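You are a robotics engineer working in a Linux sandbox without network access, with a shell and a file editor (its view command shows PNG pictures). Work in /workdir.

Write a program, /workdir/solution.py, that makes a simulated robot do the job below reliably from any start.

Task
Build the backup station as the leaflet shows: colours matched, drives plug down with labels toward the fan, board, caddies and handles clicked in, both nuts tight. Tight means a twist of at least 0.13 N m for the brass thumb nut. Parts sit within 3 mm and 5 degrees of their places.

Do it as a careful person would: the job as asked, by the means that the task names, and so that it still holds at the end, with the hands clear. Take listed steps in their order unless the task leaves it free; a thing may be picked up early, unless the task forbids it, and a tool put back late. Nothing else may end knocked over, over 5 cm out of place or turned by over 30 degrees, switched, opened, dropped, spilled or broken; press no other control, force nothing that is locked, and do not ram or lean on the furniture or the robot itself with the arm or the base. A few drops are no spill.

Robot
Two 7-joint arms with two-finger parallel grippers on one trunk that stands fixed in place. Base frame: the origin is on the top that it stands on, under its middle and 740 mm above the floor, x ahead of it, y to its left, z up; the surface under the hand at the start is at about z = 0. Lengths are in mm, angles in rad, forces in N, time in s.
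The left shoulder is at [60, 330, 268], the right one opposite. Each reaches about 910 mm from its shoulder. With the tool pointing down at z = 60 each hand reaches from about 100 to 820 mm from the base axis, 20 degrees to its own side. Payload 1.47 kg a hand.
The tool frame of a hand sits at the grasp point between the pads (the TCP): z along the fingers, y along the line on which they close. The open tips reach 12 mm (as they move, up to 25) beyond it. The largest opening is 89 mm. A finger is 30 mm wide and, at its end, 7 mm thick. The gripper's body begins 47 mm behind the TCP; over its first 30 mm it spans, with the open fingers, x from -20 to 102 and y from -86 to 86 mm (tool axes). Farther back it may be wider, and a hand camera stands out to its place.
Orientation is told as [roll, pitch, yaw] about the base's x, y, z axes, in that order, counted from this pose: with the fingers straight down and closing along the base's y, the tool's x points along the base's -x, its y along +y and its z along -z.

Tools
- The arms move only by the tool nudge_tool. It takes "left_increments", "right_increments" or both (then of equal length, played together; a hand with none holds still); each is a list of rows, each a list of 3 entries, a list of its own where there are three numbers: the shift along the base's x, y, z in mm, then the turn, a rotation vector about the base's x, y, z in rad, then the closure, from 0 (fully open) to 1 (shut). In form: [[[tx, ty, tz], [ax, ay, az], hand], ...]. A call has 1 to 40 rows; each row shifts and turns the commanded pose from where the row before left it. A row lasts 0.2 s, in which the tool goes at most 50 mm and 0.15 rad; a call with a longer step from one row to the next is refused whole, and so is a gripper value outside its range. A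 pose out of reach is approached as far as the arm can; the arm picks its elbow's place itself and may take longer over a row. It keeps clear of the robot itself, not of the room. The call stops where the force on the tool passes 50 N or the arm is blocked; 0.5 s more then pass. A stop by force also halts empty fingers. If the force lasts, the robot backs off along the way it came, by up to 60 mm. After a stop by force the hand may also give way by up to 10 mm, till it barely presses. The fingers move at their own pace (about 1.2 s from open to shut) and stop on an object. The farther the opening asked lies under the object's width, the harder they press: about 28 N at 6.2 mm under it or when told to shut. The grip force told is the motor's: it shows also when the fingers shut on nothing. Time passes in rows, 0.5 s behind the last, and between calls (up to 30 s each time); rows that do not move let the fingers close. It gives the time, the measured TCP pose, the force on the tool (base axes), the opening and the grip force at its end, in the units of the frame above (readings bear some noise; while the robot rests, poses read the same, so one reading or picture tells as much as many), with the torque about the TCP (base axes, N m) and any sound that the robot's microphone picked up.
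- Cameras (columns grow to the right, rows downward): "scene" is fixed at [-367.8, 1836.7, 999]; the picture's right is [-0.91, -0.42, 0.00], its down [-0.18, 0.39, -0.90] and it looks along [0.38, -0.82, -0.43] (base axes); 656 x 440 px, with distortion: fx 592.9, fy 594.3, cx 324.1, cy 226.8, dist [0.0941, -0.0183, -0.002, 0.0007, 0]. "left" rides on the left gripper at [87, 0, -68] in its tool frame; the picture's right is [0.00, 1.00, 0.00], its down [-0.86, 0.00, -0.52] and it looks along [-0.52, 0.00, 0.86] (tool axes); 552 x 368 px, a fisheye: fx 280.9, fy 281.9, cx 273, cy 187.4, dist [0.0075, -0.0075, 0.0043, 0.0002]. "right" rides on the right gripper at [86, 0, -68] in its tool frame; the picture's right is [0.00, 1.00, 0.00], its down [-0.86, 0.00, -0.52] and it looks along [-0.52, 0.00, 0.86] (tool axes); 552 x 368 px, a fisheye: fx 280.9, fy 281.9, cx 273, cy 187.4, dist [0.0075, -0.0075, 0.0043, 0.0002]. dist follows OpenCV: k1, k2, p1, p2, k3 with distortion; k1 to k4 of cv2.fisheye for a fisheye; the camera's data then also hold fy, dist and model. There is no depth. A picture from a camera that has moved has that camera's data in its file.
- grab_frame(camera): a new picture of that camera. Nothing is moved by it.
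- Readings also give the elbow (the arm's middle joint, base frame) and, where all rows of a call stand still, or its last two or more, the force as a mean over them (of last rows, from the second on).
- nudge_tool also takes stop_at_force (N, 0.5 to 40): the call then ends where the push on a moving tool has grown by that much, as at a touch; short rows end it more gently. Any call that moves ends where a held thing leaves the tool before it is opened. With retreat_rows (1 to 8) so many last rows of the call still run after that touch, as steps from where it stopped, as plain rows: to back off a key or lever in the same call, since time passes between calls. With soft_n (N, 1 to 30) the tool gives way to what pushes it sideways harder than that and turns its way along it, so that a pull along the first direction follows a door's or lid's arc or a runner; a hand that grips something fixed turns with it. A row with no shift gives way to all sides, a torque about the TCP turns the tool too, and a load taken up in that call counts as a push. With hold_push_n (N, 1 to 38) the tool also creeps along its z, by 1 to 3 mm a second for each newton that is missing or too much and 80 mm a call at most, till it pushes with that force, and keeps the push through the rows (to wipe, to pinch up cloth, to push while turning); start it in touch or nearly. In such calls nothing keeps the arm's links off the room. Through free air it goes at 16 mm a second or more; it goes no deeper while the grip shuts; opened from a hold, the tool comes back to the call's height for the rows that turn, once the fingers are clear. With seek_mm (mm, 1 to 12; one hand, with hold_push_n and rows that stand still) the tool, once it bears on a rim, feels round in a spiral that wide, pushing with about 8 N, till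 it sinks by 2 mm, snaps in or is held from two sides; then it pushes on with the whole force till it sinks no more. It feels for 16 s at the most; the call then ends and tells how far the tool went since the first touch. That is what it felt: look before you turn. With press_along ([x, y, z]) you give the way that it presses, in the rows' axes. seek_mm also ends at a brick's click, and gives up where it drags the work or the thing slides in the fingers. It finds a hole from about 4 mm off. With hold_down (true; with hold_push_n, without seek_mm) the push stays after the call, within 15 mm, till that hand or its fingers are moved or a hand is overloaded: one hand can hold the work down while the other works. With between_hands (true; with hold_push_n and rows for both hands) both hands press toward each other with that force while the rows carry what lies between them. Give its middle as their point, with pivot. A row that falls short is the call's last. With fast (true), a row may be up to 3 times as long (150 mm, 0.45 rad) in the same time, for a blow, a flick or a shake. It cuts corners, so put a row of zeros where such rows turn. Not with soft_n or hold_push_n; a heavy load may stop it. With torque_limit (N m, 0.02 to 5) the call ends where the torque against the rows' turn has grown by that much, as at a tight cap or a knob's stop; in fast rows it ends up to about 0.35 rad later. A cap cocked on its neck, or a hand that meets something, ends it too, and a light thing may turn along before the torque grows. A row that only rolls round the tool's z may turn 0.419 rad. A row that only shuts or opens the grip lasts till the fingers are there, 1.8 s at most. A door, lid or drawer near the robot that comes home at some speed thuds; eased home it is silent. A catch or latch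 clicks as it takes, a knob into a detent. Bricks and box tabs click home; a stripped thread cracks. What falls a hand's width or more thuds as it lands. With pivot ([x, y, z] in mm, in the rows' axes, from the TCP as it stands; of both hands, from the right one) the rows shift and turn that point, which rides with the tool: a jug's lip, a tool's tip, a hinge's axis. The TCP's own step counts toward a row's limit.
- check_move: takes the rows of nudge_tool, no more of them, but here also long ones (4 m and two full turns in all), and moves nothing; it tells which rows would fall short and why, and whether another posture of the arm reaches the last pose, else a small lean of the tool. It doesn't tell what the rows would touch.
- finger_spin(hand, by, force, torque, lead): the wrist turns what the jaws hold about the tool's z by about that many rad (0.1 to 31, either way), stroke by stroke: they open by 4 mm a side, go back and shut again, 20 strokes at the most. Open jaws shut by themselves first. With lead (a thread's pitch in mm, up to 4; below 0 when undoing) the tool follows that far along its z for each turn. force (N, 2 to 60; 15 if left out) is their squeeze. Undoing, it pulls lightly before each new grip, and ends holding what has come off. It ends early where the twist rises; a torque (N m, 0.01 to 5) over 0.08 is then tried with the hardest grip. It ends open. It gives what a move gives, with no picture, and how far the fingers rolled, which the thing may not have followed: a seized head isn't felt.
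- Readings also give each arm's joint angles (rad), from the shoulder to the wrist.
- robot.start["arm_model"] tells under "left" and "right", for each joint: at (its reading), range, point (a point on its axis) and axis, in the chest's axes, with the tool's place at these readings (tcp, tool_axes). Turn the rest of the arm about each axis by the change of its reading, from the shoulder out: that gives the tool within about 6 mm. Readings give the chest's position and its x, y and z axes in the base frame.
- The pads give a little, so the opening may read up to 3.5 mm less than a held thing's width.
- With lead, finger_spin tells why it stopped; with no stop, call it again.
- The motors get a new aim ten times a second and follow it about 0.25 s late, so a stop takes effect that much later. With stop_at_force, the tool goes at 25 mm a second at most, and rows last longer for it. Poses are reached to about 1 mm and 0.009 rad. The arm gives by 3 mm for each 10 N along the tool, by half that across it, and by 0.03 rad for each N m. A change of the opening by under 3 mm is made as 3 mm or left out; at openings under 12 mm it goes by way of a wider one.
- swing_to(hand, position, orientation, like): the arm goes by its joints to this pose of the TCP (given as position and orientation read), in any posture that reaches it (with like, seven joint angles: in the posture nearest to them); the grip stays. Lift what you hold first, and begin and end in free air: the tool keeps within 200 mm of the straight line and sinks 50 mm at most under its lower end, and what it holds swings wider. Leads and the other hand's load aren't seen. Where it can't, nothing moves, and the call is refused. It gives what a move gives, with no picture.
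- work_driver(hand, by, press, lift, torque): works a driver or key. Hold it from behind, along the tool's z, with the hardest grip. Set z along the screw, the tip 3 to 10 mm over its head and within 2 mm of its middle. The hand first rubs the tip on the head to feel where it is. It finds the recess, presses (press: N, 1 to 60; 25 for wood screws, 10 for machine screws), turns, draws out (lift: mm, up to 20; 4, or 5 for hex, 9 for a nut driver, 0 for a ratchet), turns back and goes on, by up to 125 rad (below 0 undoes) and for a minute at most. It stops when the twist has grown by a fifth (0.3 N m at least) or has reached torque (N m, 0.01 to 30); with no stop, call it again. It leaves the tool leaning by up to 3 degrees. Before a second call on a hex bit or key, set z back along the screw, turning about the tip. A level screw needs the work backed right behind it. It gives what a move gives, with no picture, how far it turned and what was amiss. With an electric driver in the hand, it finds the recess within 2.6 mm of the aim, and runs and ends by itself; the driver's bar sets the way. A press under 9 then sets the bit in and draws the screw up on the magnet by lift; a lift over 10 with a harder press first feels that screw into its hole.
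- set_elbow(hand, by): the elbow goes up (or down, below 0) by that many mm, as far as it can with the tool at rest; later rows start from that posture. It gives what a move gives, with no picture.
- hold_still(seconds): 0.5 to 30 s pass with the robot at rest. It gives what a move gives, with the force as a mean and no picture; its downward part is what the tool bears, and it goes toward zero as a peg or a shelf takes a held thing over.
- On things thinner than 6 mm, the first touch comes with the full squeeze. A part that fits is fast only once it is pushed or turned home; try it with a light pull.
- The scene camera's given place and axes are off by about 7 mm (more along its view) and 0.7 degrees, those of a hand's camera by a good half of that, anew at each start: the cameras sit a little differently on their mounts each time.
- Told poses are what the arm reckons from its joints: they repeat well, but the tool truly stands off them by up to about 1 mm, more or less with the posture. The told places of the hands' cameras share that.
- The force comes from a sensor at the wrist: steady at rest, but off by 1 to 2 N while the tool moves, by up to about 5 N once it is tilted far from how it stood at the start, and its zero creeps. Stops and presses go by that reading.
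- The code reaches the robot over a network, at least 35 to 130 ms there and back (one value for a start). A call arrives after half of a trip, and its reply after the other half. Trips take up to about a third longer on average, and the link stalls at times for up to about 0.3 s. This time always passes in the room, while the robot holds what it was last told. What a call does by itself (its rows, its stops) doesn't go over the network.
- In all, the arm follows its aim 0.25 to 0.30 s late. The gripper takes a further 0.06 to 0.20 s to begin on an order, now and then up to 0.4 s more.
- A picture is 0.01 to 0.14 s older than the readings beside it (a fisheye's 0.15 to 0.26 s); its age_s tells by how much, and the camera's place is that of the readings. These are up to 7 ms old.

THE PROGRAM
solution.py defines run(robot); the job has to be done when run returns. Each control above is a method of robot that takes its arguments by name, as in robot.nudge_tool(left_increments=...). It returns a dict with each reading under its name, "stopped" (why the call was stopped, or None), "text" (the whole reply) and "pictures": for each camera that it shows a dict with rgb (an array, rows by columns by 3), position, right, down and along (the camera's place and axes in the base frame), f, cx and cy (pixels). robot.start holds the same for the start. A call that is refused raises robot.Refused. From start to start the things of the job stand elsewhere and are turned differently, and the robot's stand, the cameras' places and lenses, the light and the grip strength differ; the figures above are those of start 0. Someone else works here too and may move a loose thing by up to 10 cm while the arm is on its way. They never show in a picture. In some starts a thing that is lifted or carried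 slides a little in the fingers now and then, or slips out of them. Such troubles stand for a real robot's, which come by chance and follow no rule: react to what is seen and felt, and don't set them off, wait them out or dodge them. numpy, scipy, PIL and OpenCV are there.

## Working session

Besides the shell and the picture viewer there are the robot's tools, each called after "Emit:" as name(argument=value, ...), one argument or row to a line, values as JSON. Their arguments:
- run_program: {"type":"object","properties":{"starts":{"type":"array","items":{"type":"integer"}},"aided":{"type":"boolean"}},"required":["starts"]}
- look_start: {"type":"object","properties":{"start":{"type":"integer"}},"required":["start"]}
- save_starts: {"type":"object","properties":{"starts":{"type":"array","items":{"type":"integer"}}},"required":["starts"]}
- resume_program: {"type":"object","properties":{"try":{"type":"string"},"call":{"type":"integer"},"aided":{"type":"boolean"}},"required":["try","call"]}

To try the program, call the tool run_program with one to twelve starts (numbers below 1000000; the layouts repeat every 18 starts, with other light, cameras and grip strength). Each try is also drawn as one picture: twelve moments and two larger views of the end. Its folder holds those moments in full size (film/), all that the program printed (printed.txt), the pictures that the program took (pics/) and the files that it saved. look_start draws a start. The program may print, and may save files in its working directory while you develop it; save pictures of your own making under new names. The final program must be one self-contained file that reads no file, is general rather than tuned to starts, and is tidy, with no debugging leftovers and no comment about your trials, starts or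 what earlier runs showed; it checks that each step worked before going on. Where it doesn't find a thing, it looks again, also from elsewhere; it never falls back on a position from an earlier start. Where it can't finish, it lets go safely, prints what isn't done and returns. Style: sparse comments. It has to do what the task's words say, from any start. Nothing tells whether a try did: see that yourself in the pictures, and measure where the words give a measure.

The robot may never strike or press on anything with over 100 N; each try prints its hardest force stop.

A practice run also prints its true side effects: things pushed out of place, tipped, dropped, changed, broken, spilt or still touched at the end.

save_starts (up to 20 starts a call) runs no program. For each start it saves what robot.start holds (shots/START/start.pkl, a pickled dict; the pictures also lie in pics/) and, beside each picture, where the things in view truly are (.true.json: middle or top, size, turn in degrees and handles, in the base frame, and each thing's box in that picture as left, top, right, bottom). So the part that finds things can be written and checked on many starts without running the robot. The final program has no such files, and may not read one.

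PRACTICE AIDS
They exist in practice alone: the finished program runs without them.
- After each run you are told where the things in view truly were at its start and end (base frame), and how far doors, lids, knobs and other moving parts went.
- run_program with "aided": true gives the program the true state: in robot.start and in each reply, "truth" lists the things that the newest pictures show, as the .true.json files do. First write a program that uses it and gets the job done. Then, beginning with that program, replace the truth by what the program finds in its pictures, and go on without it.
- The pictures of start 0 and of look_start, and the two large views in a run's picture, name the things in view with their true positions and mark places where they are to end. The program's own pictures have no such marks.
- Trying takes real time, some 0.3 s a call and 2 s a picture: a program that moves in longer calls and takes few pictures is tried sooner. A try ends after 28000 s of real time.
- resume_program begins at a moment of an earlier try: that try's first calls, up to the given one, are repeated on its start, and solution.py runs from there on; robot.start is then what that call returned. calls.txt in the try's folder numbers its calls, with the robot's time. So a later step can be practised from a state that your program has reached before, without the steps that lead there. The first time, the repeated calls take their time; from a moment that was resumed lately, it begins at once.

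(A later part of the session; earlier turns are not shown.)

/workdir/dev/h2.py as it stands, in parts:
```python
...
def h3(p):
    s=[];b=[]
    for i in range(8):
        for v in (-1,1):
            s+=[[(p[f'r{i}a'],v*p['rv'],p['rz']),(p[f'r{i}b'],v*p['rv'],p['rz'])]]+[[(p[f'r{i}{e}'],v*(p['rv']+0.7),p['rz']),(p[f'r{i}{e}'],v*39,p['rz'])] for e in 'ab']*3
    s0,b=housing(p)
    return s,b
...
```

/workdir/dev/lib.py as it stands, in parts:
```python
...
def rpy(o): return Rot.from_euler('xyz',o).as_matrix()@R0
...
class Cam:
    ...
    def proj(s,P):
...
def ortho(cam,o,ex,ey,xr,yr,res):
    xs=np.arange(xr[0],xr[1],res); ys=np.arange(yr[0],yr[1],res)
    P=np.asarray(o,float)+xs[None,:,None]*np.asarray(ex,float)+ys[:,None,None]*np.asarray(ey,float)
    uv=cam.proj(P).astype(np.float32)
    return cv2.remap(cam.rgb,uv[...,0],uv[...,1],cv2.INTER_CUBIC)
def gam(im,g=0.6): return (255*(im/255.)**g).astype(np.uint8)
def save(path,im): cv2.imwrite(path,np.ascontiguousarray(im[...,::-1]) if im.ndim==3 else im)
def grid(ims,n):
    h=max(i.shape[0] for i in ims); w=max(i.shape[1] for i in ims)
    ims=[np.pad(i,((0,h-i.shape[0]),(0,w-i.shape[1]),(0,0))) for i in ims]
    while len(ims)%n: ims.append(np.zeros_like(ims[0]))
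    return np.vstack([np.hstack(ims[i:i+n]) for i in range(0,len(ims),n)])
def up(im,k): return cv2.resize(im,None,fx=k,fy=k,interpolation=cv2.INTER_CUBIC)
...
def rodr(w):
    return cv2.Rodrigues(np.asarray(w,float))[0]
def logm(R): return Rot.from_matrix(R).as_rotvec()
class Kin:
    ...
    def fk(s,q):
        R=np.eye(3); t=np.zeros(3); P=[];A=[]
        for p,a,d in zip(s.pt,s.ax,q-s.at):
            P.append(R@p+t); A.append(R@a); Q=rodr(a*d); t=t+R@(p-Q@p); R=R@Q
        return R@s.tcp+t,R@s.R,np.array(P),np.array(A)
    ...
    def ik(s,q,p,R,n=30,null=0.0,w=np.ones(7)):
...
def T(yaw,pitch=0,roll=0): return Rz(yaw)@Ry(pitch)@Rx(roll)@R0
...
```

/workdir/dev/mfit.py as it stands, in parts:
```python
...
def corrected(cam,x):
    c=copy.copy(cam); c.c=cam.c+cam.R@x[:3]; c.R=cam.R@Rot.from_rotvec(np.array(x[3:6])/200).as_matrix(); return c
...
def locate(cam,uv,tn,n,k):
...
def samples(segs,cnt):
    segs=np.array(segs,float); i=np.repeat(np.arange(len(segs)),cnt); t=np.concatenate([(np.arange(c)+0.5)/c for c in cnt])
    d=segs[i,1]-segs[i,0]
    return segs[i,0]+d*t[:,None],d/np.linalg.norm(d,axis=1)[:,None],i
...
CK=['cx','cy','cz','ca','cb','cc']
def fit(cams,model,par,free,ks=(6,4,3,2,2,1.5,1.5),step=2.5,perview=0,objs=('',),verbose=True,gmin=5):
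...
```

View /tmp/a.png

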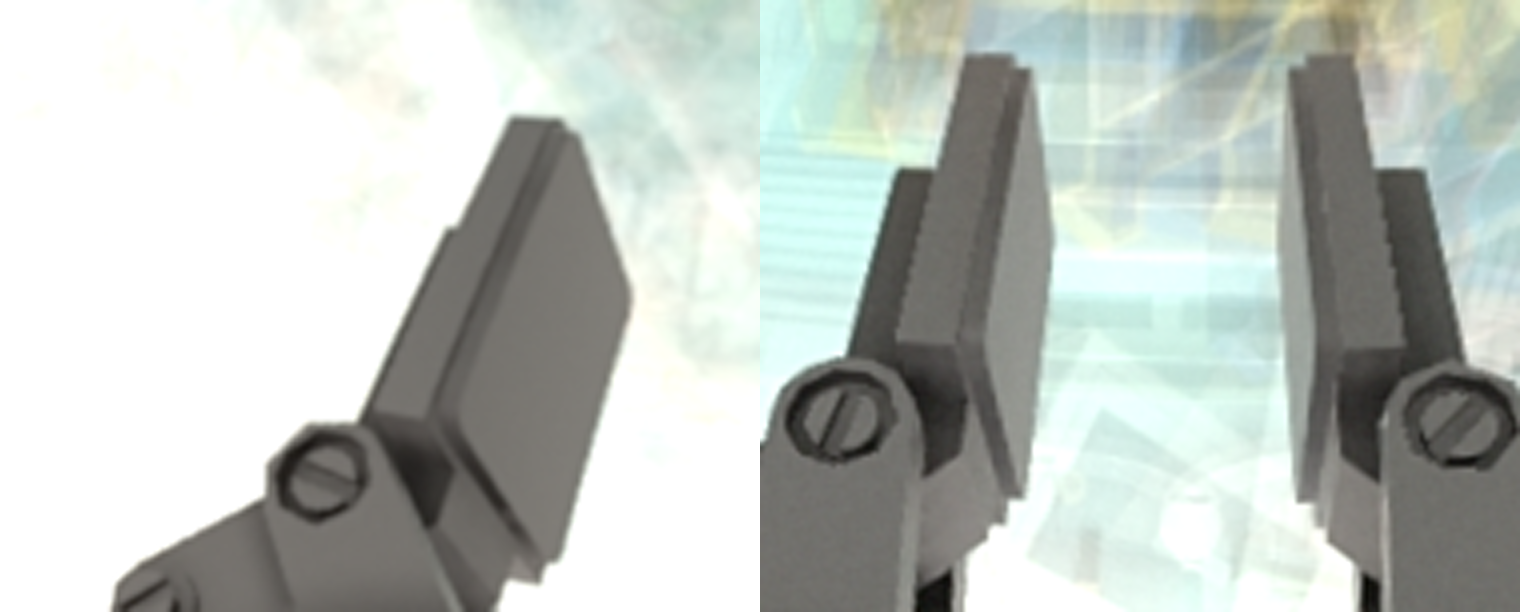

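```bash
cd /workdir/dev; cat > h3.py <<'E'
from mfit import *
from h1 import housing
S=pickle.load(open('../runs/005_start3/shots.pkl','rb'))
C=[Cam(p) for t,p,l in S]
base=dict(x=426,y=80,yaw=-73,H=100,L=112,W=45,wi=41,li=95.7,m0=-52,mp=28,mw=8.7)
cams=C[:25]
par,cc,pv=fit(cams,housing,base,['x','y','yaw']+CK[:3],ks=(14,12,10,8,8,6,6,5,4,3),step=5)
par,cc,pv=fit(cams,housing,par,['x','y','yaw']+CK,ks=(4,3,3,2,2),step=4)
par,cc,pv=fit(cams,housing,par,['x','y','yaw','H','li','m0','mp','mw','W','L']+CK,ks=(2,2,1.5,1.5),perview=3)
print(pv.std(0)); print(pv)
pickle.dump((par,cc),open('/tmp/h3.pkl','wb'))
for i in range(18):
    s=pickle.load(open(f'../shots/{i}/start.pkl','rb'))
    for h in ('left','right'):
        c=Cam(s['pictures'][h]); R=rpy(s[h+'_orientation']); print(i,h[0],R.T@(c.c-s[h+'_position']),logm(R.T@c.R@CAMR.T)*1000,end='   ')
    print()
E
./py h3.py
```

```text
n 4920 med 0.428 {'x': 426.05, 'y': 79.91, 'yaw': -73.52, 'cx': -0.96, 'cy': -2.62, 'cz': -5.36}
n 5917 med 0.379 {'x': 426.1, 'y': 79.96, 'yaw': -73.55, 'cx': 0.03, 'cy': -1.69, 'cz': -5.34, 'ca': 0.96, 'cb': -0.94, 'cc': -0.28}
n 8647 med 0.159 {'x': 425.93, 'y': 80.04, 'yaw': -73.74, 'H': 99.93, 'li': 95.1, 'm0': -51.62, 'mp': 27.85, 'mw': 8.6, 'W': 44.92, 'L': 111.37, 'cx': 0.05, 'cy': -1.71, 'cz': -4.54, 'ca': 1.14, 'cb': -1.08, 'cc': 0.28}
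[0.23 0.21 0.34 0.18 0.27 0.28]
[[ 0.1  -0.3  -0.63  0.04 -0.08 -0.22]
 [ 0.43  0.01  0.   -0.18 -0.36 -0.08]
 [ 0.03  0.17  0.19 -0.12  0.01 -0.1 ]
 [-0.23 -0.04 -0.27  0.04 -0.75 -0.26]
 [-0.02 -0.05  0.16 -0.25  0.22 -0.1 ]
 [ 0.02  0.16 -0.13 -0.43 -0.23  0.73]
 [-0.41  0.24  0.29 -0.02 -0.2  -0.19]
 [ 0.1  -0.18  0.18  0.05  0.02  0.16]
 [ 0.05  0.2   0.04 -0.17  0.03  0.09]
 [ 0.01 -0.07  0.12  0.09 -0.06  0.05]
 [-0.12 -0.22  0.08  0.11 -0.05  0.02]
 [-0.02 -0.57 -0.02 -0.03  0.03 -0.03]
 [-0.45 -0.11 -0.78 -0.04 -0.42 -0.05]
 [ 0.48  0.17 -0.22  0.53  0.62 -0.82]
 [-0.   -0.01  0.01  0.08  0.27 -0.02]
 [ 0.03  0.07 -0.18 -0.06  0.07  0.3 ]
 [-0.47  0.18  0.28 -0.17  0.21 -0.15]
 [ 0.25  0.3   0.23 -0.06  0.24  0.22]
 [ 0.25 -0.08 -0.55 -0.01  0.2   0.07]
 [ 0.14  0.11  0.9   0.04  0.09  0.1 ]
 [ 0.02  0.12  0.29  0.2   0.1  -0.11]
 [-0.16 -0.29 -0.34  0.06 -0.2   0.09]
 [ 0.02 -0.    0.09 -0.03  0.09  0.46]
 [-0.12  0.37  0.09  0.04 -0.11 -0.26]
 [ 0.07 -0.19  0.17  0.29  0.24  0.11]]
0 l [ 86.2    1.57 -66.1 ] [ 0.05 -0.58  0.3 ]   0 r [ 85.7    0.09 -68.1 ] [ 0.2   0.72 -0.5 ]   
1 l [ 86.1    1.17 -66.5 ] [-2.02 -2.11 -1.25]   1 r [ 85.6   0.1 -67.9] [-0.91 -1.97 -0.8 ]   
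2 l [ 86.2    1.33 -66.  ] [ 0.21 -0.67 -0.17]   2 r [ 85.1   0.2 -67.4] [ 0.9  -0.94  1.01]   
3 l [ 86.1   1.3 -66.4] [ 1.09 -1.97  1.11]   3 r [ 85.64   0.2  -68.03] [ 0.71 -2.45  1.71]   
4 l [ 86.1   1.6 -66.1] [-0.87 -1.97 -0.18]   4 r [ 85.7   0.1 -67.9] [-1.24 -1.39 -0.92]   
5 l [ 86.2   1.4 -66.4] [ 0.67 -1.44  0.45]   5 r [ 85.46   0.   -68.07] [-0.46 -0.2  -0.82]   
6 l [ 85.07   1.5  -65.11] [-0.19 -1.81  1.08]   6 r [ 85.6   0.1 -68.2] [ 0.03 -1.75  0.5 ]   
7 l [ 86.3   1.5 -66.3] [-0.    0.    1.13]   7 r [ 85.7   0.1 -68.3] [-0.59 -0.36  1.13]   
8 l [ 86.1    1.45 -66.5 ] [ 1.54 -1.17  0.87]   8 r [ 86.    0.2 -67.6] [ 1.   -1.39 -0.15]   
9 l [ 86.    1.7 -66.5] [ 0.57 -1.3   1.66]   9 r [ 85.64  -0.07 -68.13] [ 0.51 -2.22 -0.13]   
10 l [ 86.23   1.37 -66.33] [ 1.19 -1.55 -1.5 ]   10 r [ 85.6   0.5 -68. ] [ 0.89 -0.09 -0.84]   
11 l [ 86.     1.57 -66.3 ] [ 1.13 -0.22  0.82]   11 r [ 85.6    0.07 -67.96] [-0.2  -1.    0.55]   
12 l [ 86.1   1.4 -66.2] [-0.14 -1.39  1.03]   12 r [ 85.8   0.3 -67.9] [-0.69 -2.06  1.37]   
13 l [ 86.2    1.43 -66.2 ] [ 0.43  0.72 -0.47]   13 r [ 85.54  -0.07 -67.93] [ 1.39 -0.84  0.33]   
14 l [ 85.9    1.33 -66.2 ] [-0.3  -1.17  1.2 ]   14 r [ 85.7    0.03 -68.1 ] [-1.1  -0.22  0.6 ]   
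15 l [ 86.    1.2 -66.5] [ 0.18 -0.58  0.31]   15 r [ 85.03   0.17 -66.89] [-0.91 -0.83  1.16]   
16 l [ 86.1    1.67 -66.3 ] [ 2.26 -1.66 -1.1 ]   16 r [ 85.9   0.2 -67.9] [ 1.35 -0.85 -1.38]   
17 l [ 86.1    1.27 -66.4 ] [ 0.75 -1.39  2.2 ]   17 r [ 85.46   0.33 -68.37] [ 0.27 -0.33  2.14]   
```

```bash
cd /workdir/dev; ./py h1.py >/dev/null; ./py h2.py > /dev/null; cat > f1.py <<'E'
from mfit import *
import mfit
def ztip(w): return 12+np.sqrt(55**2-(w/2-9)**2)-42.04
def load(run,ids,h,par):
    S=pickle.load(open(f'../runs/{run}/shots.pkl','rb'))
    ps=[];Rs=[]
    for i in ids:
        c=corrected(Cam(S[i][1]),np.array([par[k] for k in CK])); l=S[i][2]; R=rpy(l[h+'_orientation']); ps.append(R.T@(c.c-l[h+'_position'])); Rs.append(R.T@c.R)
    c.c=np.mean(ps,0); u,_,v=np.linalg.svd(np.mean(Rs,0)); c.R=u@v; c.rgb=np.mean([S[i][1]['rgb'] for i in ids],0).astype(np.float32); c.w=np.mean([S[i][2][h+'_opening'] for i in ids])
    return c
h1=pickle.load(open('/tmp/h1.pkl','rb'))[0]; h2=pickle.load(open('/tmp/h2.pkl','rb')); h3=pickle.load(open('/tmp/h3.pkl','rb'))[0]
F=[load('005_start3',range(25),'left',h3),load('003_start0',range(8,21),'left',h1),load('004_start1',range(10,38),'left',h2['left'][0]),load('004_start1',range(40,45),'right',h2['right'][0]),load('004_start1',range(45,54),'right',h2['right'][0])]
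pickle.dump(F,open('/tmp/F.pkl','wb'))
ims=[]
for c in F:
    print(c.c,logm(c.R@CAMR.T)*1000,c.w)
    c.rgb=np.clip(255*(c.rgb/130.)**0.7,0,255).astype(np.uint8)
for c in (F[0],F[1],F[4]):
    im=ortho(c,[16,0,ztip(c.w)],[0,1,0],[0,0,-1],(-90,90),(-10,80),0.125)
    for y in range(-80,81,10): im[::4,(y+90)*8]=[255,0,255]
    for z in range(0,80,10): im[(z+10)*8,::4]=[255,0,255]
    ims.append(im[:620])
save('/tmp/a.png',grid(ims,1))
E
./py f1.py
```

```text
[ 90.03   1.53 -69.39] [4.11 4.6  5.09] 88.90000000000002
[ 93.86   1.03 -73.84] [-9.55  2.83 -4.45] 88.79999999999998
[ 85.83  -0.83 -74.4 ] [-2.28 -6.06 -1.8 ] 88.80000000000003
[ 87.29   4.05 -67.95] [-12.32   4.81  -3.18] 88.8
[ 87.19   4.01 -67.85] [-12.25   4.32  -3.32] 26.9
```

View /tmp/a.png

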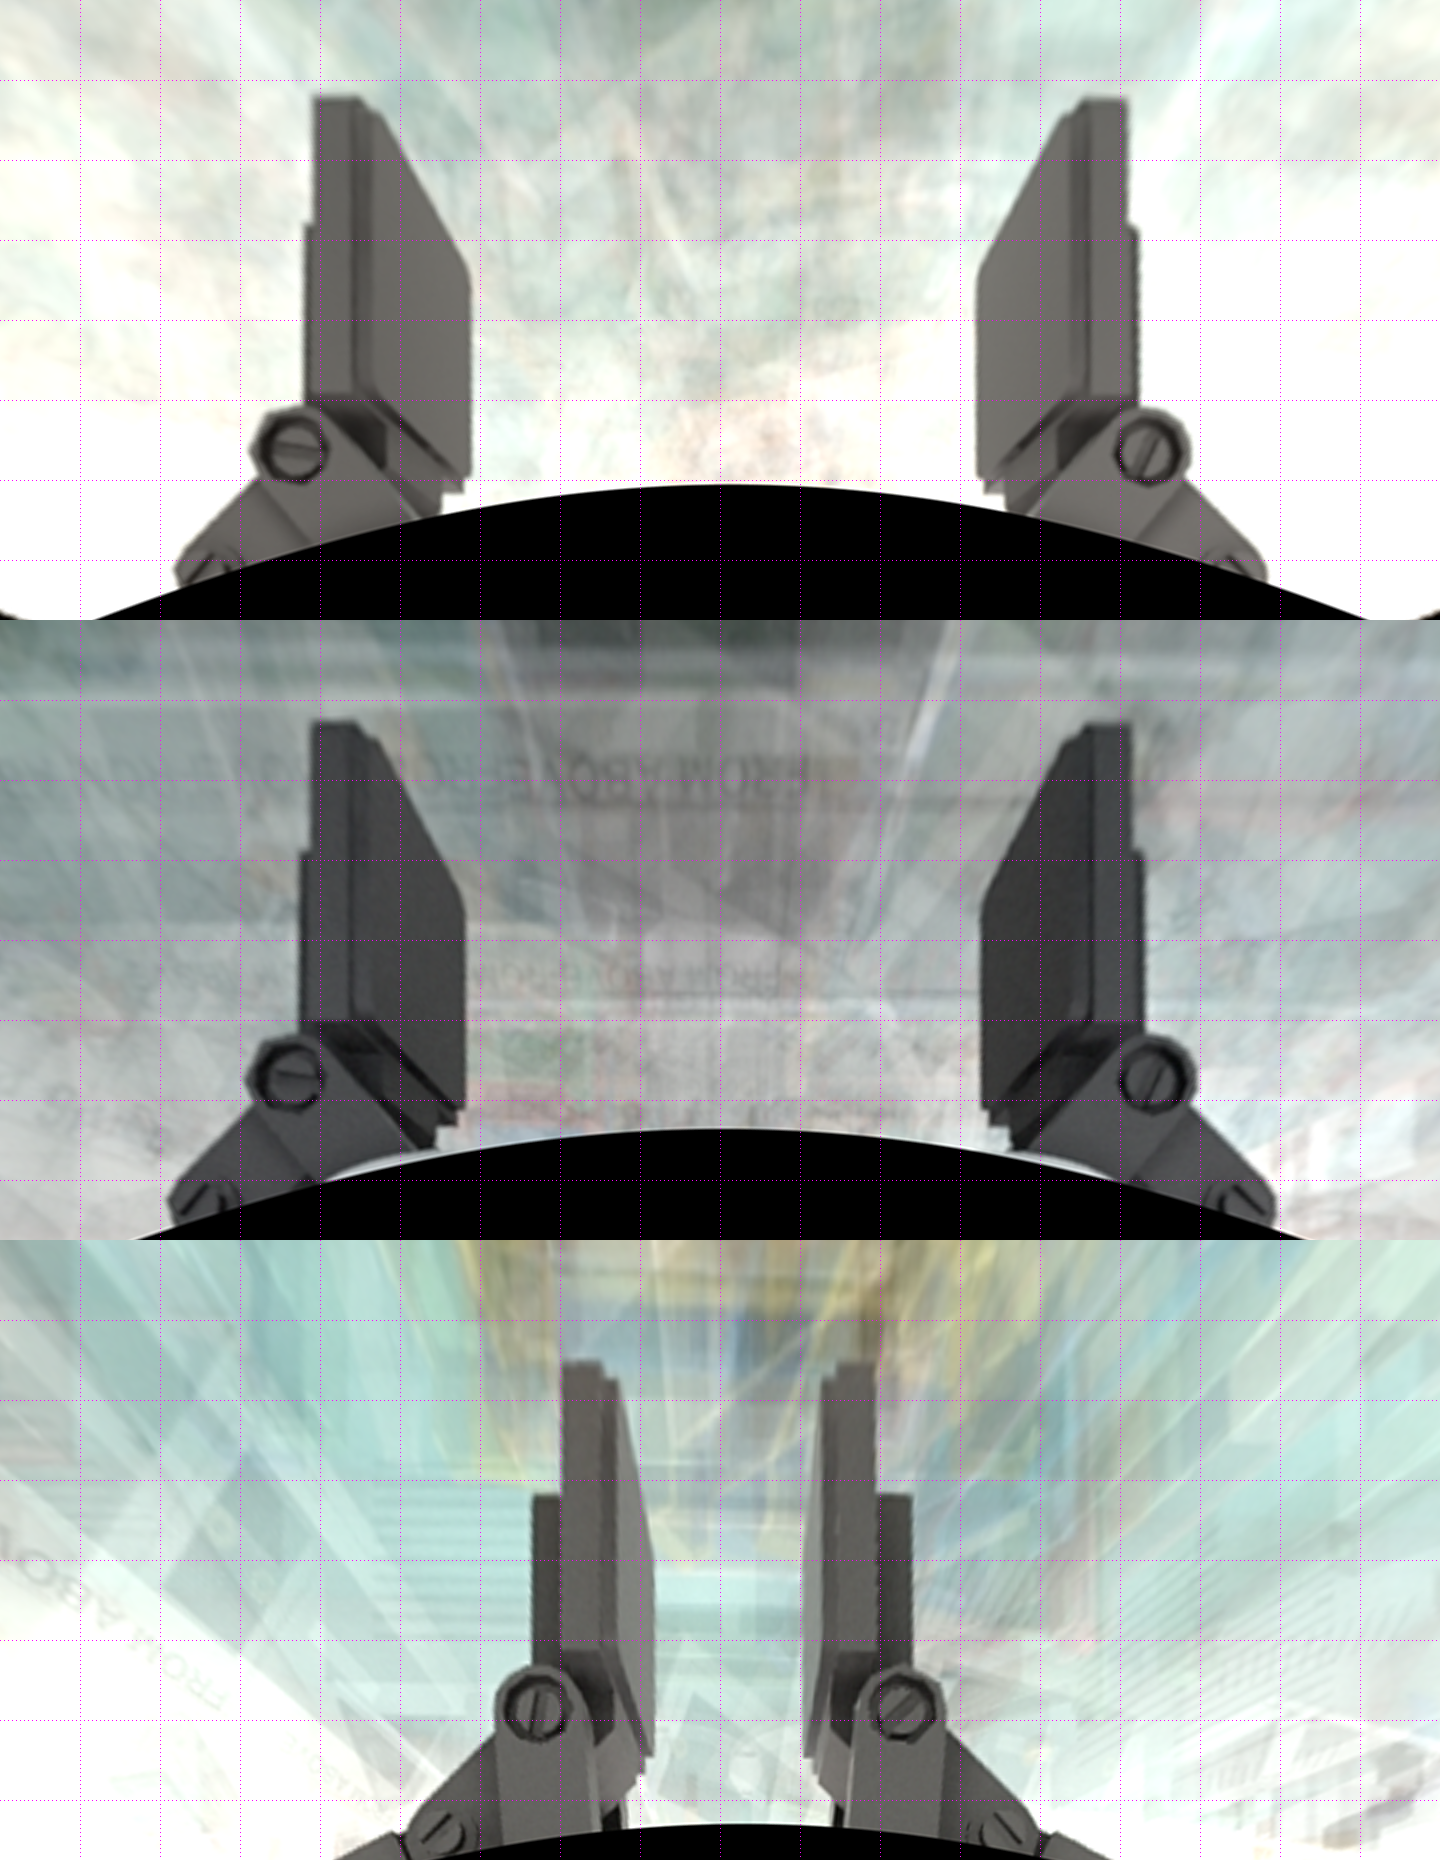

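```bash
cd /workdir/dev; cat > f2.py <<'E'
from mfit import *
from scipy.optimize import least_squares
def ztip(w): return 12+np.sqrt(55**2-(w/2-9)**2)-42.04
F=pickle.load(open('/tmp/F.pkl','rb'))
def model(p,w):
    o=w/2; S=[]
    S.append([(p['px'],p['py'],-15),(p['px'],p['py'],-1),10])
    S.append([(p['px'],2.7,0),(p['px'],6.3,0),6])
    S.append([(-11,0,p['tz']),(11,0,p['tz']),12 ])
    S.append([(-15,0,-33),(-15,0,-5),16])
    S.append([(p['rx'],p['ry'],-32),(p['rx'],p['ry'],-12),12])
    S.append([(p['px'],3,p['bz']),(p['px'],6.3,p['bz']),4])
    S.append([(p['rx'],21,p['d0']),(p['rx'],28,p['d1']),8])
    for a in np.arange(12)*np.pi/6:
        c=np.array([p['sx'],p['sy']+p['sr']*np.cos(a),p['sz']+p['sr']*np.sin(a)]); t=np.array([0,-np.sin(a),np.cos(a)])*.1
        S.append([c-t,c+t,1])
    P,T,si=samples([s[:2] for s in S],[s[2] for s in S]); P=P+[0,o,ztip(w)+p['dz']]
    return np.vstack([P,P*[1,-1,1]]),np.vstack([T,T*[1,-1,1]]),np.r_[si,si]
p=dict(px=16,py=7,tz=-1,rx=9,ry=13,bz=-38,d0=-49,d1=-56,sx=17.5,sy=8.5,sz=-45,sr=4,dz=-2)
for c in F: c.lin=(255*(c.rgb/130.)**0.5).astype(np.float32)
free=['py','tz','rx','ry','bz','d0','d1','sx','sy','sz','sr','px','dz']
x=np.r_[[p[f] for f in free],np.zeros(6*len(F))]; x[-5]=-1.5;x[-4]=2
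for k in (8,6,5,4,3,2,2,1.5,1.5):
    obs=[]
    p.update(zip(free,x))
    for j,c0 in enumerate(F):
        c=corrected(c0,x[len(free)+6*j:][:6]); P,T,si=model(p,c.w); uv=c.proj(P); tn=c.proj(P+T*.2)-uv; tn/=np.linalg.norm(tn,axis=1)[:,None]; n=tn[:,::-1]*[1,-1]
        off,g=locate(c,uv,tn,n,k); obs.append((uv+n*off[:,None],n,np.minimum(g/25,1)*((si<7)|(k<5))))
    x0=x.copy()
    def f(x):
        q=dict(p); q.update(zip(free,x)); r=[]
        for j,c0 in enumerate(F):
            m=x[len(free)+6*j:][:6]
            r.append(((corrected(c0,m).proj(model(q,c0.w)[0])-obs[j][0])*obs[j][1]).sum(1)*obs[j][2])
        r+=[x[len(free):]*np.repeat([.3,.2,.15,.03,.03],6),(x[-6:]-x[-12:-6])*(3 if k<6 else 0.1),(x-x0)[:len(free)]*(.05 if k<4 else .5)]
        return np.concatenate(r)
    o=least_squares(f,x,loss='cauchy',f_scale=0.2*k); x=o.x
p.update(zip(free,x)); print({k:round(float(v),2) for k,v in p.items()}); print(x[len(free):].reshape(-1,6)); print(np.median(np.abs(o.fun)))
ims=[]
for j in (0,1,3,4):
    c=corrected(F[j],x[len(free)+6*j:][:6]); im=up(np.clip(c.lin,0,255).astype(np.uint8),3)
    for u in (c.proj(model(p,c.w)[0])+.5)*3: cv2.circle(im,(int(u[0]),int(u[1])),1,(255,0,255),-1)
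    ims.append(im[630:,150:1500])
save('/tmp/a.png',grid(ims[1:],1))
E
./py f2.py
```

```text
{'px': 15.12, 'py': 6.78, 'tz': 1.02, 'rx': 6.95, 'ry': 13.79, 'bz': -37.35, 'd0': -44.95, 'd1': -51.94, 'sx': 15.79, 'sy': 9.36, 'sz': -44.12, 'sr': 4.5, 'dz': -1.88}
[[-0.08  0.81 -0.02  0.66 -0.   -0.31]
 [-0.38  0.89  1.51  0.97  0.27 -0.32]
 [ 0.03  0.79  2.59  0.34  0.1   0.05]
 [ 0.25 -1.18 -0.17  0.34  0.12  0.14]
 [ 0.27 -1.19 -0.22  0.36  0.13  0.08]]
0.10673740320112476
```

View /tmp/a.png

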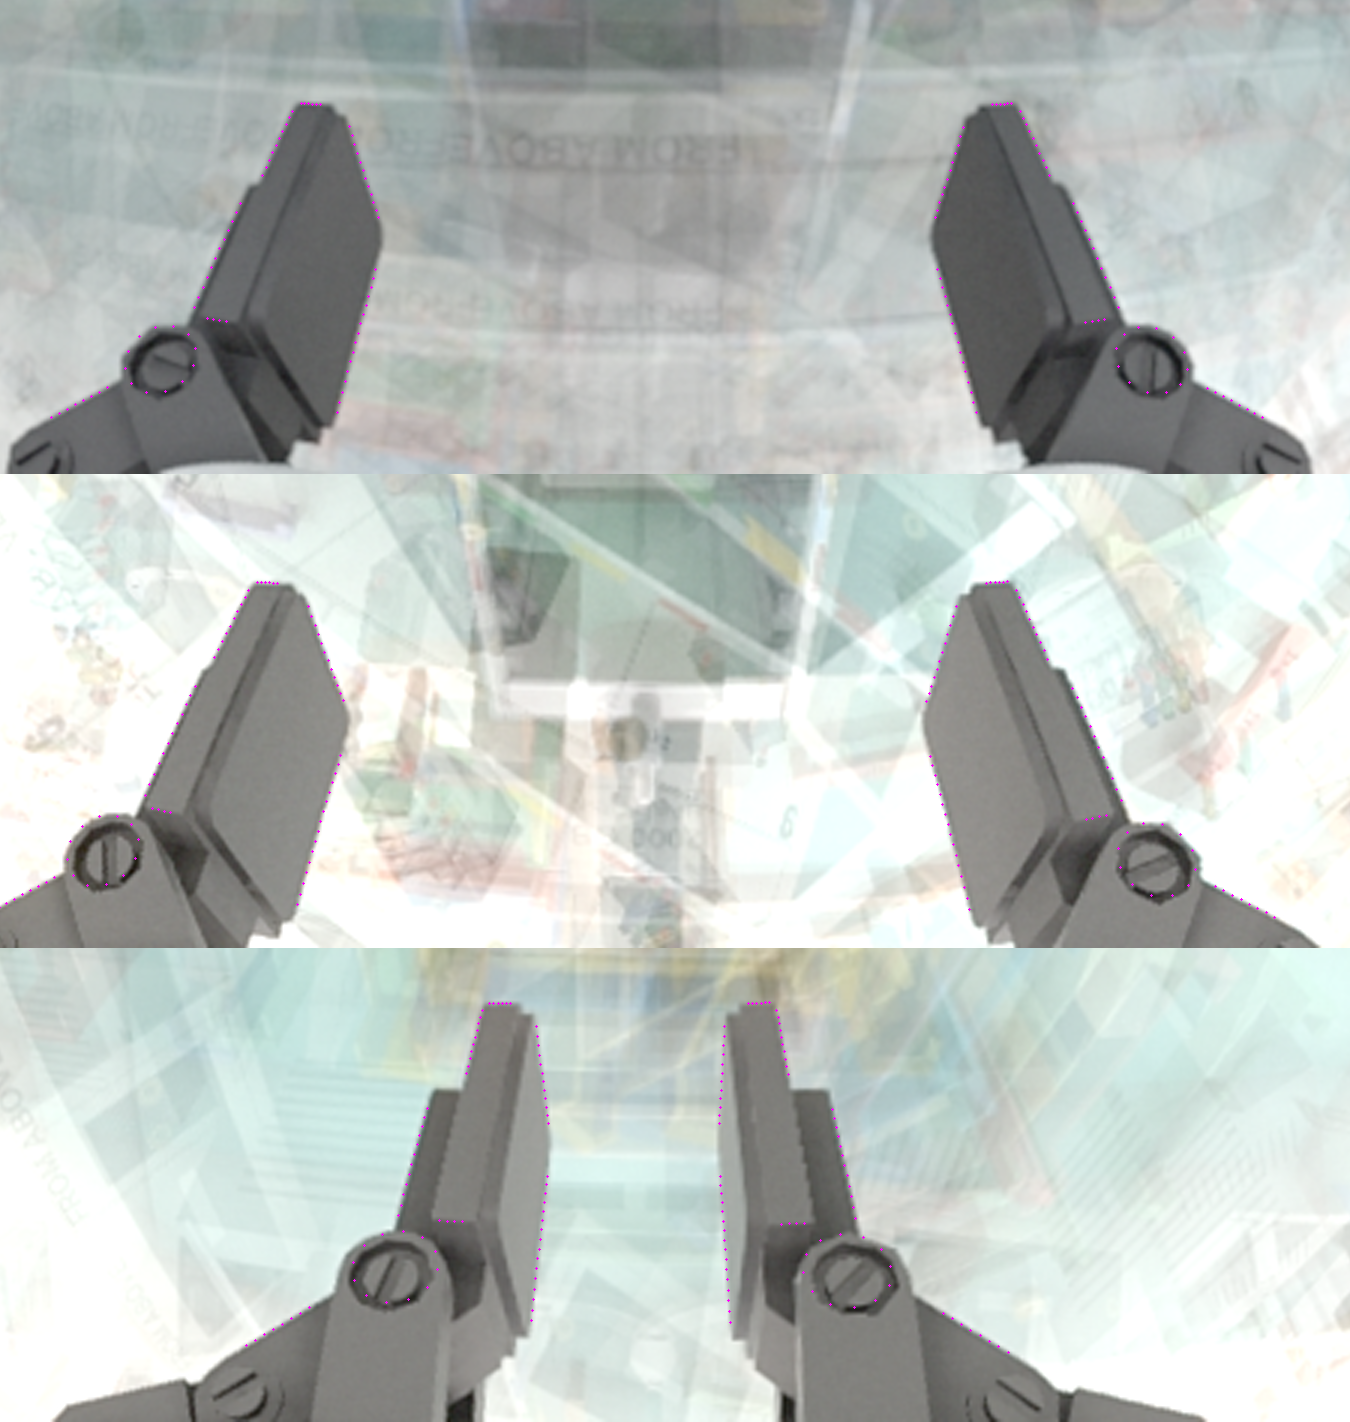

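```bash
cd /workdir/dev; cat > /tmp/v.py <<'E'
from mfit import *
s=pickle.load(open('../shots/3/start.pkl','rb'))
print(s['arm_model']['right'])
K=Kin(s,'right'); q=np.array(s['right_joint angles']); p0,R,_,_=K.fk(q)
for t in np.linspace(0,1,6):
    q,e=K.ik(q,p0+(np.array([400,-280,330])-p0)*t,R); print(q,K.fk(q)[2][3],K.fk(q)[3][3])
for i in range(18):
    s=pickle.load(open(f'../shots/{i}/start.pkl','rb')); print(i,np.array(s['left_joint angles']),np.array(s['left_position']).round(),np.array(s['right_joint angles']),np.array(s['right_position']).round(),np.array(s['right_elbow']).round(), s['arm_model']['right']['at'][:2],s['chest position'])
p,R,P,A=K.fk(np.array([0,0,0,np.pi,0,0,0.])); print(p,R,P,A)
E
./py /tmp/v.py
```

```text
{'at': [0.44593, -0.41836, 0.07226, 2.06647, 0.03019, 1.49383, -2.63126], 'range': [[-3.05433, 3.05433], [-2.02458, 2.05949], [-3.05433, 3.05433], [-0.05236, 3.15905], [-3.05433, 3.05433], [-1.65806, 3.10669], [-3.05433, 3.05433]], 'point': [[60.0, -330.0, 0.0], [60.0, -330.0, 0.0], [-47.4, -381.3, 267.8], [-5.9, -357.3, 289.0], [296.4, -185.7, 339.5], [296.4, -185.7, 339.5], [362.6, -148.7, 242.4]], 'axis': [[0.0, 0.0, 1.0], [-0.4312, 0.9022, 0.0], [-0.3665, -0.1752, 0.9138], [-0.4897, 0.8714, -0.0293], [0.8702, 0.4864, -0.0782], [-0.4878, 0.8729, 0.0008], [-0.0016, 0.0, -1.0]], 'slides': [False, False, False, False, False, False, False], 'tcp': [362.3, -148.7, 92.6], 'tool_axes': [[-1.0, 0.0008, 0.0016], [0.0008, 1.0, 0.0], [-0.0016, 0.0, -1.0]]}
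[ 0.45 -0.42  0.07  2.07  0.03  1.49 -2.63] [  -6.09 -357.33  556.85] [-0.49  0.87 -0.03]
[ 0.43 -0.44  0.03  2.1   0.01  1.48 -2.69] [ -11.3  -360.65  555.28] [-0.44  0.9  -0.01]
[ 0.41 -0.46 -0.02  2.13 -0.01  1.47 -2.75] [ -15.12 -363.1   554.03] [-0.38  0.92  0.01]
[ 0.38 -0.47 -0.06  2.16 -0.03  1.45 -2.81] [ -17.46 -364.74  553.21] [-0.32  0.95  0.03]
[ 0.36 -0.47 -0.11  2.17 -0.05  1.43 -2.87] [ -18.26 -365.68  552.87] [-0.26  0.96  0.05]
[ 0.34 -0.46 -0.15  2.19 -0.07  1.42 -2.92] [ -17.43 -366.03  553.06] [-0.2   0.98  0.07]
0 [ 0.84 -0.24 -0.16  2.02 -0.04  1.35 -2.45] [384.  79. 320.] [-0.86 -0.64  0.67  2.19  0.38  1.49  2.81] [ 402. -312.  324.] [  -8. -201.  528.] [-0.86167, -0.64001] [0.1, 0.2, 268.0]
1 [ 0.69 -0.14 -0.18  2.03 -0.03  1.25 -2.63] [445. 125. 285.] [ 0.28 -0.65  0.06  2.18  0.04  1.61 -2.81] [ 319. -227.  378.] [ -72. -365.  532.] [0.28222, -0.65415] [0.1, 0.0, 268.1]
2 [ 0.8  -0.11  0.13  1.71  0.01  1.54 -2.21] [319. -28. 384.] [-0.91 -0.62  0.38  2.1   0.22  1.63  2.56] [ 350. -429.  383.] [  -4. -215.  535.] [-0.91089, -0.61715] [0.1, -0.0, 268.0]
3 [ 1.14 -0.22 -0.62  2.04 -0.13  1.28 -2.57] [442. 138. 293.] [ 0.45 -0.42  0.07  2.07  0.03  1.49 -2.63] [ 362. -149.  360.] [  -6. -357.  557.] [0.44593, -0.41836] [0.1, 0.0, 267.9]
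4 [ 0.86 -0.24 -0.17  1.86 -0.04  1.52 -2.45] [382.  84. 378.] [ 0.41 -0.63 -0.01  2.23 -0.01  1.54 -2.73] [ 326. -216.  356.] [ -59. -383.  536.] [0.41591, -0.63146] [-0.0, 0.1, 267.9]
5 [ 0.43  0.08  0.22  1.62 -0.02  1.44 -2.49] [462.  31. 342.] [-1.59 -1.09  0.9   2.09  0.8   1.83  2.33] [ 416. -335.  324.] [106. -86. 432.] [-1.59052, -1.0931] [0.0, 0.1, 268.2]
6 [ 0.95 -0.18 -0.44  2.06 -0.08  1.25 -2.6 ] [442. 135. 283.] [ 0.85 -0.4  -0.44  2.22 -0.17  1.28 -2.65] [ 413. -208.  286.] [  31. -397.  557.] [0.84736, -0.39654] [-0.0, 0.1, 268.1]
7 [ 0.77 -0.12 -0.04  1.98 -0.01  1.29 -2.41] [390.  35. 297.] [-1.06 -0.46  0.5   2.02  0.21  1.53  2.53] [ 394. -470.  366.] [  39. -242.  552.] [-1.05749, -0.45483] [0.1, 0.1, 267.9]
8 [ 0.64 -0.23  0.02  1.94  0.01  1.43 -2.48] [383.  78. 346.] [ 0.22 -0.64  0.11  2.18  0.07  1.6  -2.83] [ 323. -221.  375.] [ -71. -354.  534.] [0.22218, -0.63844] [0.1, 0.1, 268.0]
9 [ 0.89 -0.3  -0.22  2.06 -0.07  1.36 -2.45] [379.  98. 322.] [-0.94 -0.48  0.73  2.    0.31  1.52  2.86] [ 439. -322.  356.] [  27. -227.  546.] [-0.93497, -0.48503] [0.0, 0.1, 268.1]
10 [ 0.82 -0.3  -0.17  2.12 -0.05  1.32 -2.47] [378. 102. 306.] [-1.06 -0.22  0.76  1.88  0.15  1.43  2.81] [ 484. -416.  342.] [  78. -288.  562.] [-1.06256, -0.22393] [0.1, -0.0, 268.1]
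11 [ 0.77 -0.12  0.15  1.72  0.02  1.54 -2.22] [320. -24. 385.] [-1.08 -0.4   0.48  2.1   0.19  1.4   2.48] [ 393. -506.  326.] [  48. -255.  556.] [-1.07949, -0.40282] [-0.0, -0.1, 267.8]
12 [ 1.01 -0.43 -0.35  2.1  -0.14  1.45 -2.44] [366. 138. 342.] [ 1.07 -0.54 -0.43  2.22 -0.22  1.42 -2.41] [ 355. -166.  321.] [  26. -438.  543.] [1.07285, -0.54332] [-0.1, 0.0, 268.0]
13 [ 0.47  0.15  0.24  1.68 -0.04  1.32 -2.43] [463.  -2. 293.] [-1.06 -0.46  0.53  2.2   0.23  1.36  2.52] [ 395. -474.  304.] [  39. -239.  551.] [-1.05784, -0.46199] [0.2, 0.1, 267.9]
14 [ 0.52  0.17  0.19  1.4  -0.03  1.57 -2.44] [462.   2. 380.] [-0.94 -0.63  0.66  2.29  0.38  1.4   2.69] [ 399. -357.  294.] [   3. -198.  529.] [-0.93602, -0.6339] [-0.2, -0.2, 268.0]
15 [ 0.72  0.04  0.11  1.77 -0.01  1.34 -2.31] [390. -33. 308.] [-1.08 -0.4   0.5   2.15  0.19  1.35  2.49] [ 397. -503.  308.] [  49. -255.  556.] [-1.08053, -0.40038] [0.0, 0.1, 268.0]
16 [ 0.44  0.11  0.23  1.57 -0.02  1.47 -2.47] [463.  19. 349.] [-0.93 -0.46  0.55  2.    0.23  1.54  2.71] [ 418. -404.  368.] [  28. -243.  551.] [-0.92625, -0.45588] [0.1, -0.0, 268.2]
17 [ 0.52  0.17  0.2   1.65 -0.04  1.33 -2.41] [463. -12. 293.] [-1.06 -0.42  0.37  2.05  0.15  1.49  2.41] [ 364. -528.  356.] [  39. -254.  555.] [-1.05854, -0.42446] [-0.0, -0.1, 267.9]
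[ 266.01 -330.04  -28.48] [[ 1. -0. -0.]
 [-0. -1.  0.]
 [-0. -0. -1.]] [[  60.   -330.    267.9 ]
 [  60.   -330.    267.9 ]
 [  60.04 -329.97  560.96]
 [ 112.46 -330.    560.91]
 [ 190.01 -329.97  218.32]
 [ 190.01 -329.97  218.32]
 [ 265.97 -330.04  121.32]] [[ 0.  0.  1.]
 [ 0.  1.  0.]
 [ 0. -0.  1.]
 [ 0.  1.  0.]
 [-0.  0. -1.]
 [ 0.  1.  0.]
 [-0.  0. -1.]]
```

```bash
cd /workdir/dev; cat > /tmp/v.py <<'E'
from mfit import *
BALLS=[(2,0,70,0,58),(2,0,70,80,50),(2,0,30,150,50),(3,0,0,190,48),(3,15,0,245,48),(3,52,0,293,52),(4,52,-78,293,52),(4,85,-78,235,46),(4,115,-50,175,46),(4,130,0,125,44),(5,130,0,70,42),(5,130,35,10,42),(5,130,55,-50,45),(6,130,-5,-50,45),(6,170,0,-55,42),(6,206,0,-65,48),(6,206,0,-115,42)]
def balls(K,q):
    def fr(q):
        R=np.eye(3); t=np.zeros(3); o=[(R,t)]
        for p,a,d in zip(K.pt,K.ax,q-K.at):
            Q=rodr(a*d); t=t+R@(p-Q@p); R=R@Q; o.append((R,t))
        return o
    a=fr(np.array([0,0,0,np.pi,0,0,0.])); b=fr(np.array(q))
    return [(b[i][0]@a[i][0].T@(K.pt[0]+[x,y,z]-a[i][1])+b[i][1],r) for i,x,y,z,r in BALLS]
ims=[]
for i in (3,5,12,14):
    s=pickle.load(open(f'../shots/{i}/start.pkl','rb')); c=Cam(s['pictures']['scene']); im=up(gam(c.rgb,0.9),3); al=[]
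    for h in ('left','right'):
        for p,r in balls(Kin(s,h),s[h+'_joint angles']):
            u=(c.proj(p)+.5)*3; al.append(u); cv2.circle(im,(int(u[0]),int(u[1])),int(3*r*c.f[0]/((p-c.c)@c.R[:,2])),(255,0,255) if h=='left' else (0,160,0),1)
    a=np.maximum(np.min(al,0)-70,0).astype(int); b=(np.max(al,0)+70).astype(int); ims.append(im[a[1]:b[1],a[0]:b[0]])
S=pickle.load(open('../runs/005_start3/shots.pkl','rb'))
o=[]
for i,ax in ((25,0),(27,1),(30,1)):
    c=Cam(S[i][1]); l=S[i][2]; R=rpy(l['left_orientation']); im=ortho(c,l['left_position'],R[:,ax],R[:,2],(-110,110),(-200,40),0.5)
    for k in range(-100,101,20): im[::4,(k+110)*2]=[255,0,255]
    for k in range(-200,40,20): im[(k+200)*2,::4]=[255,0,255]
    o.append(im)
save('/tmp/a.png',grid([grid(ims[:2],2),grid(o,3)],1))
E
./py /tmp/v.py
```

```text
(no output)
```

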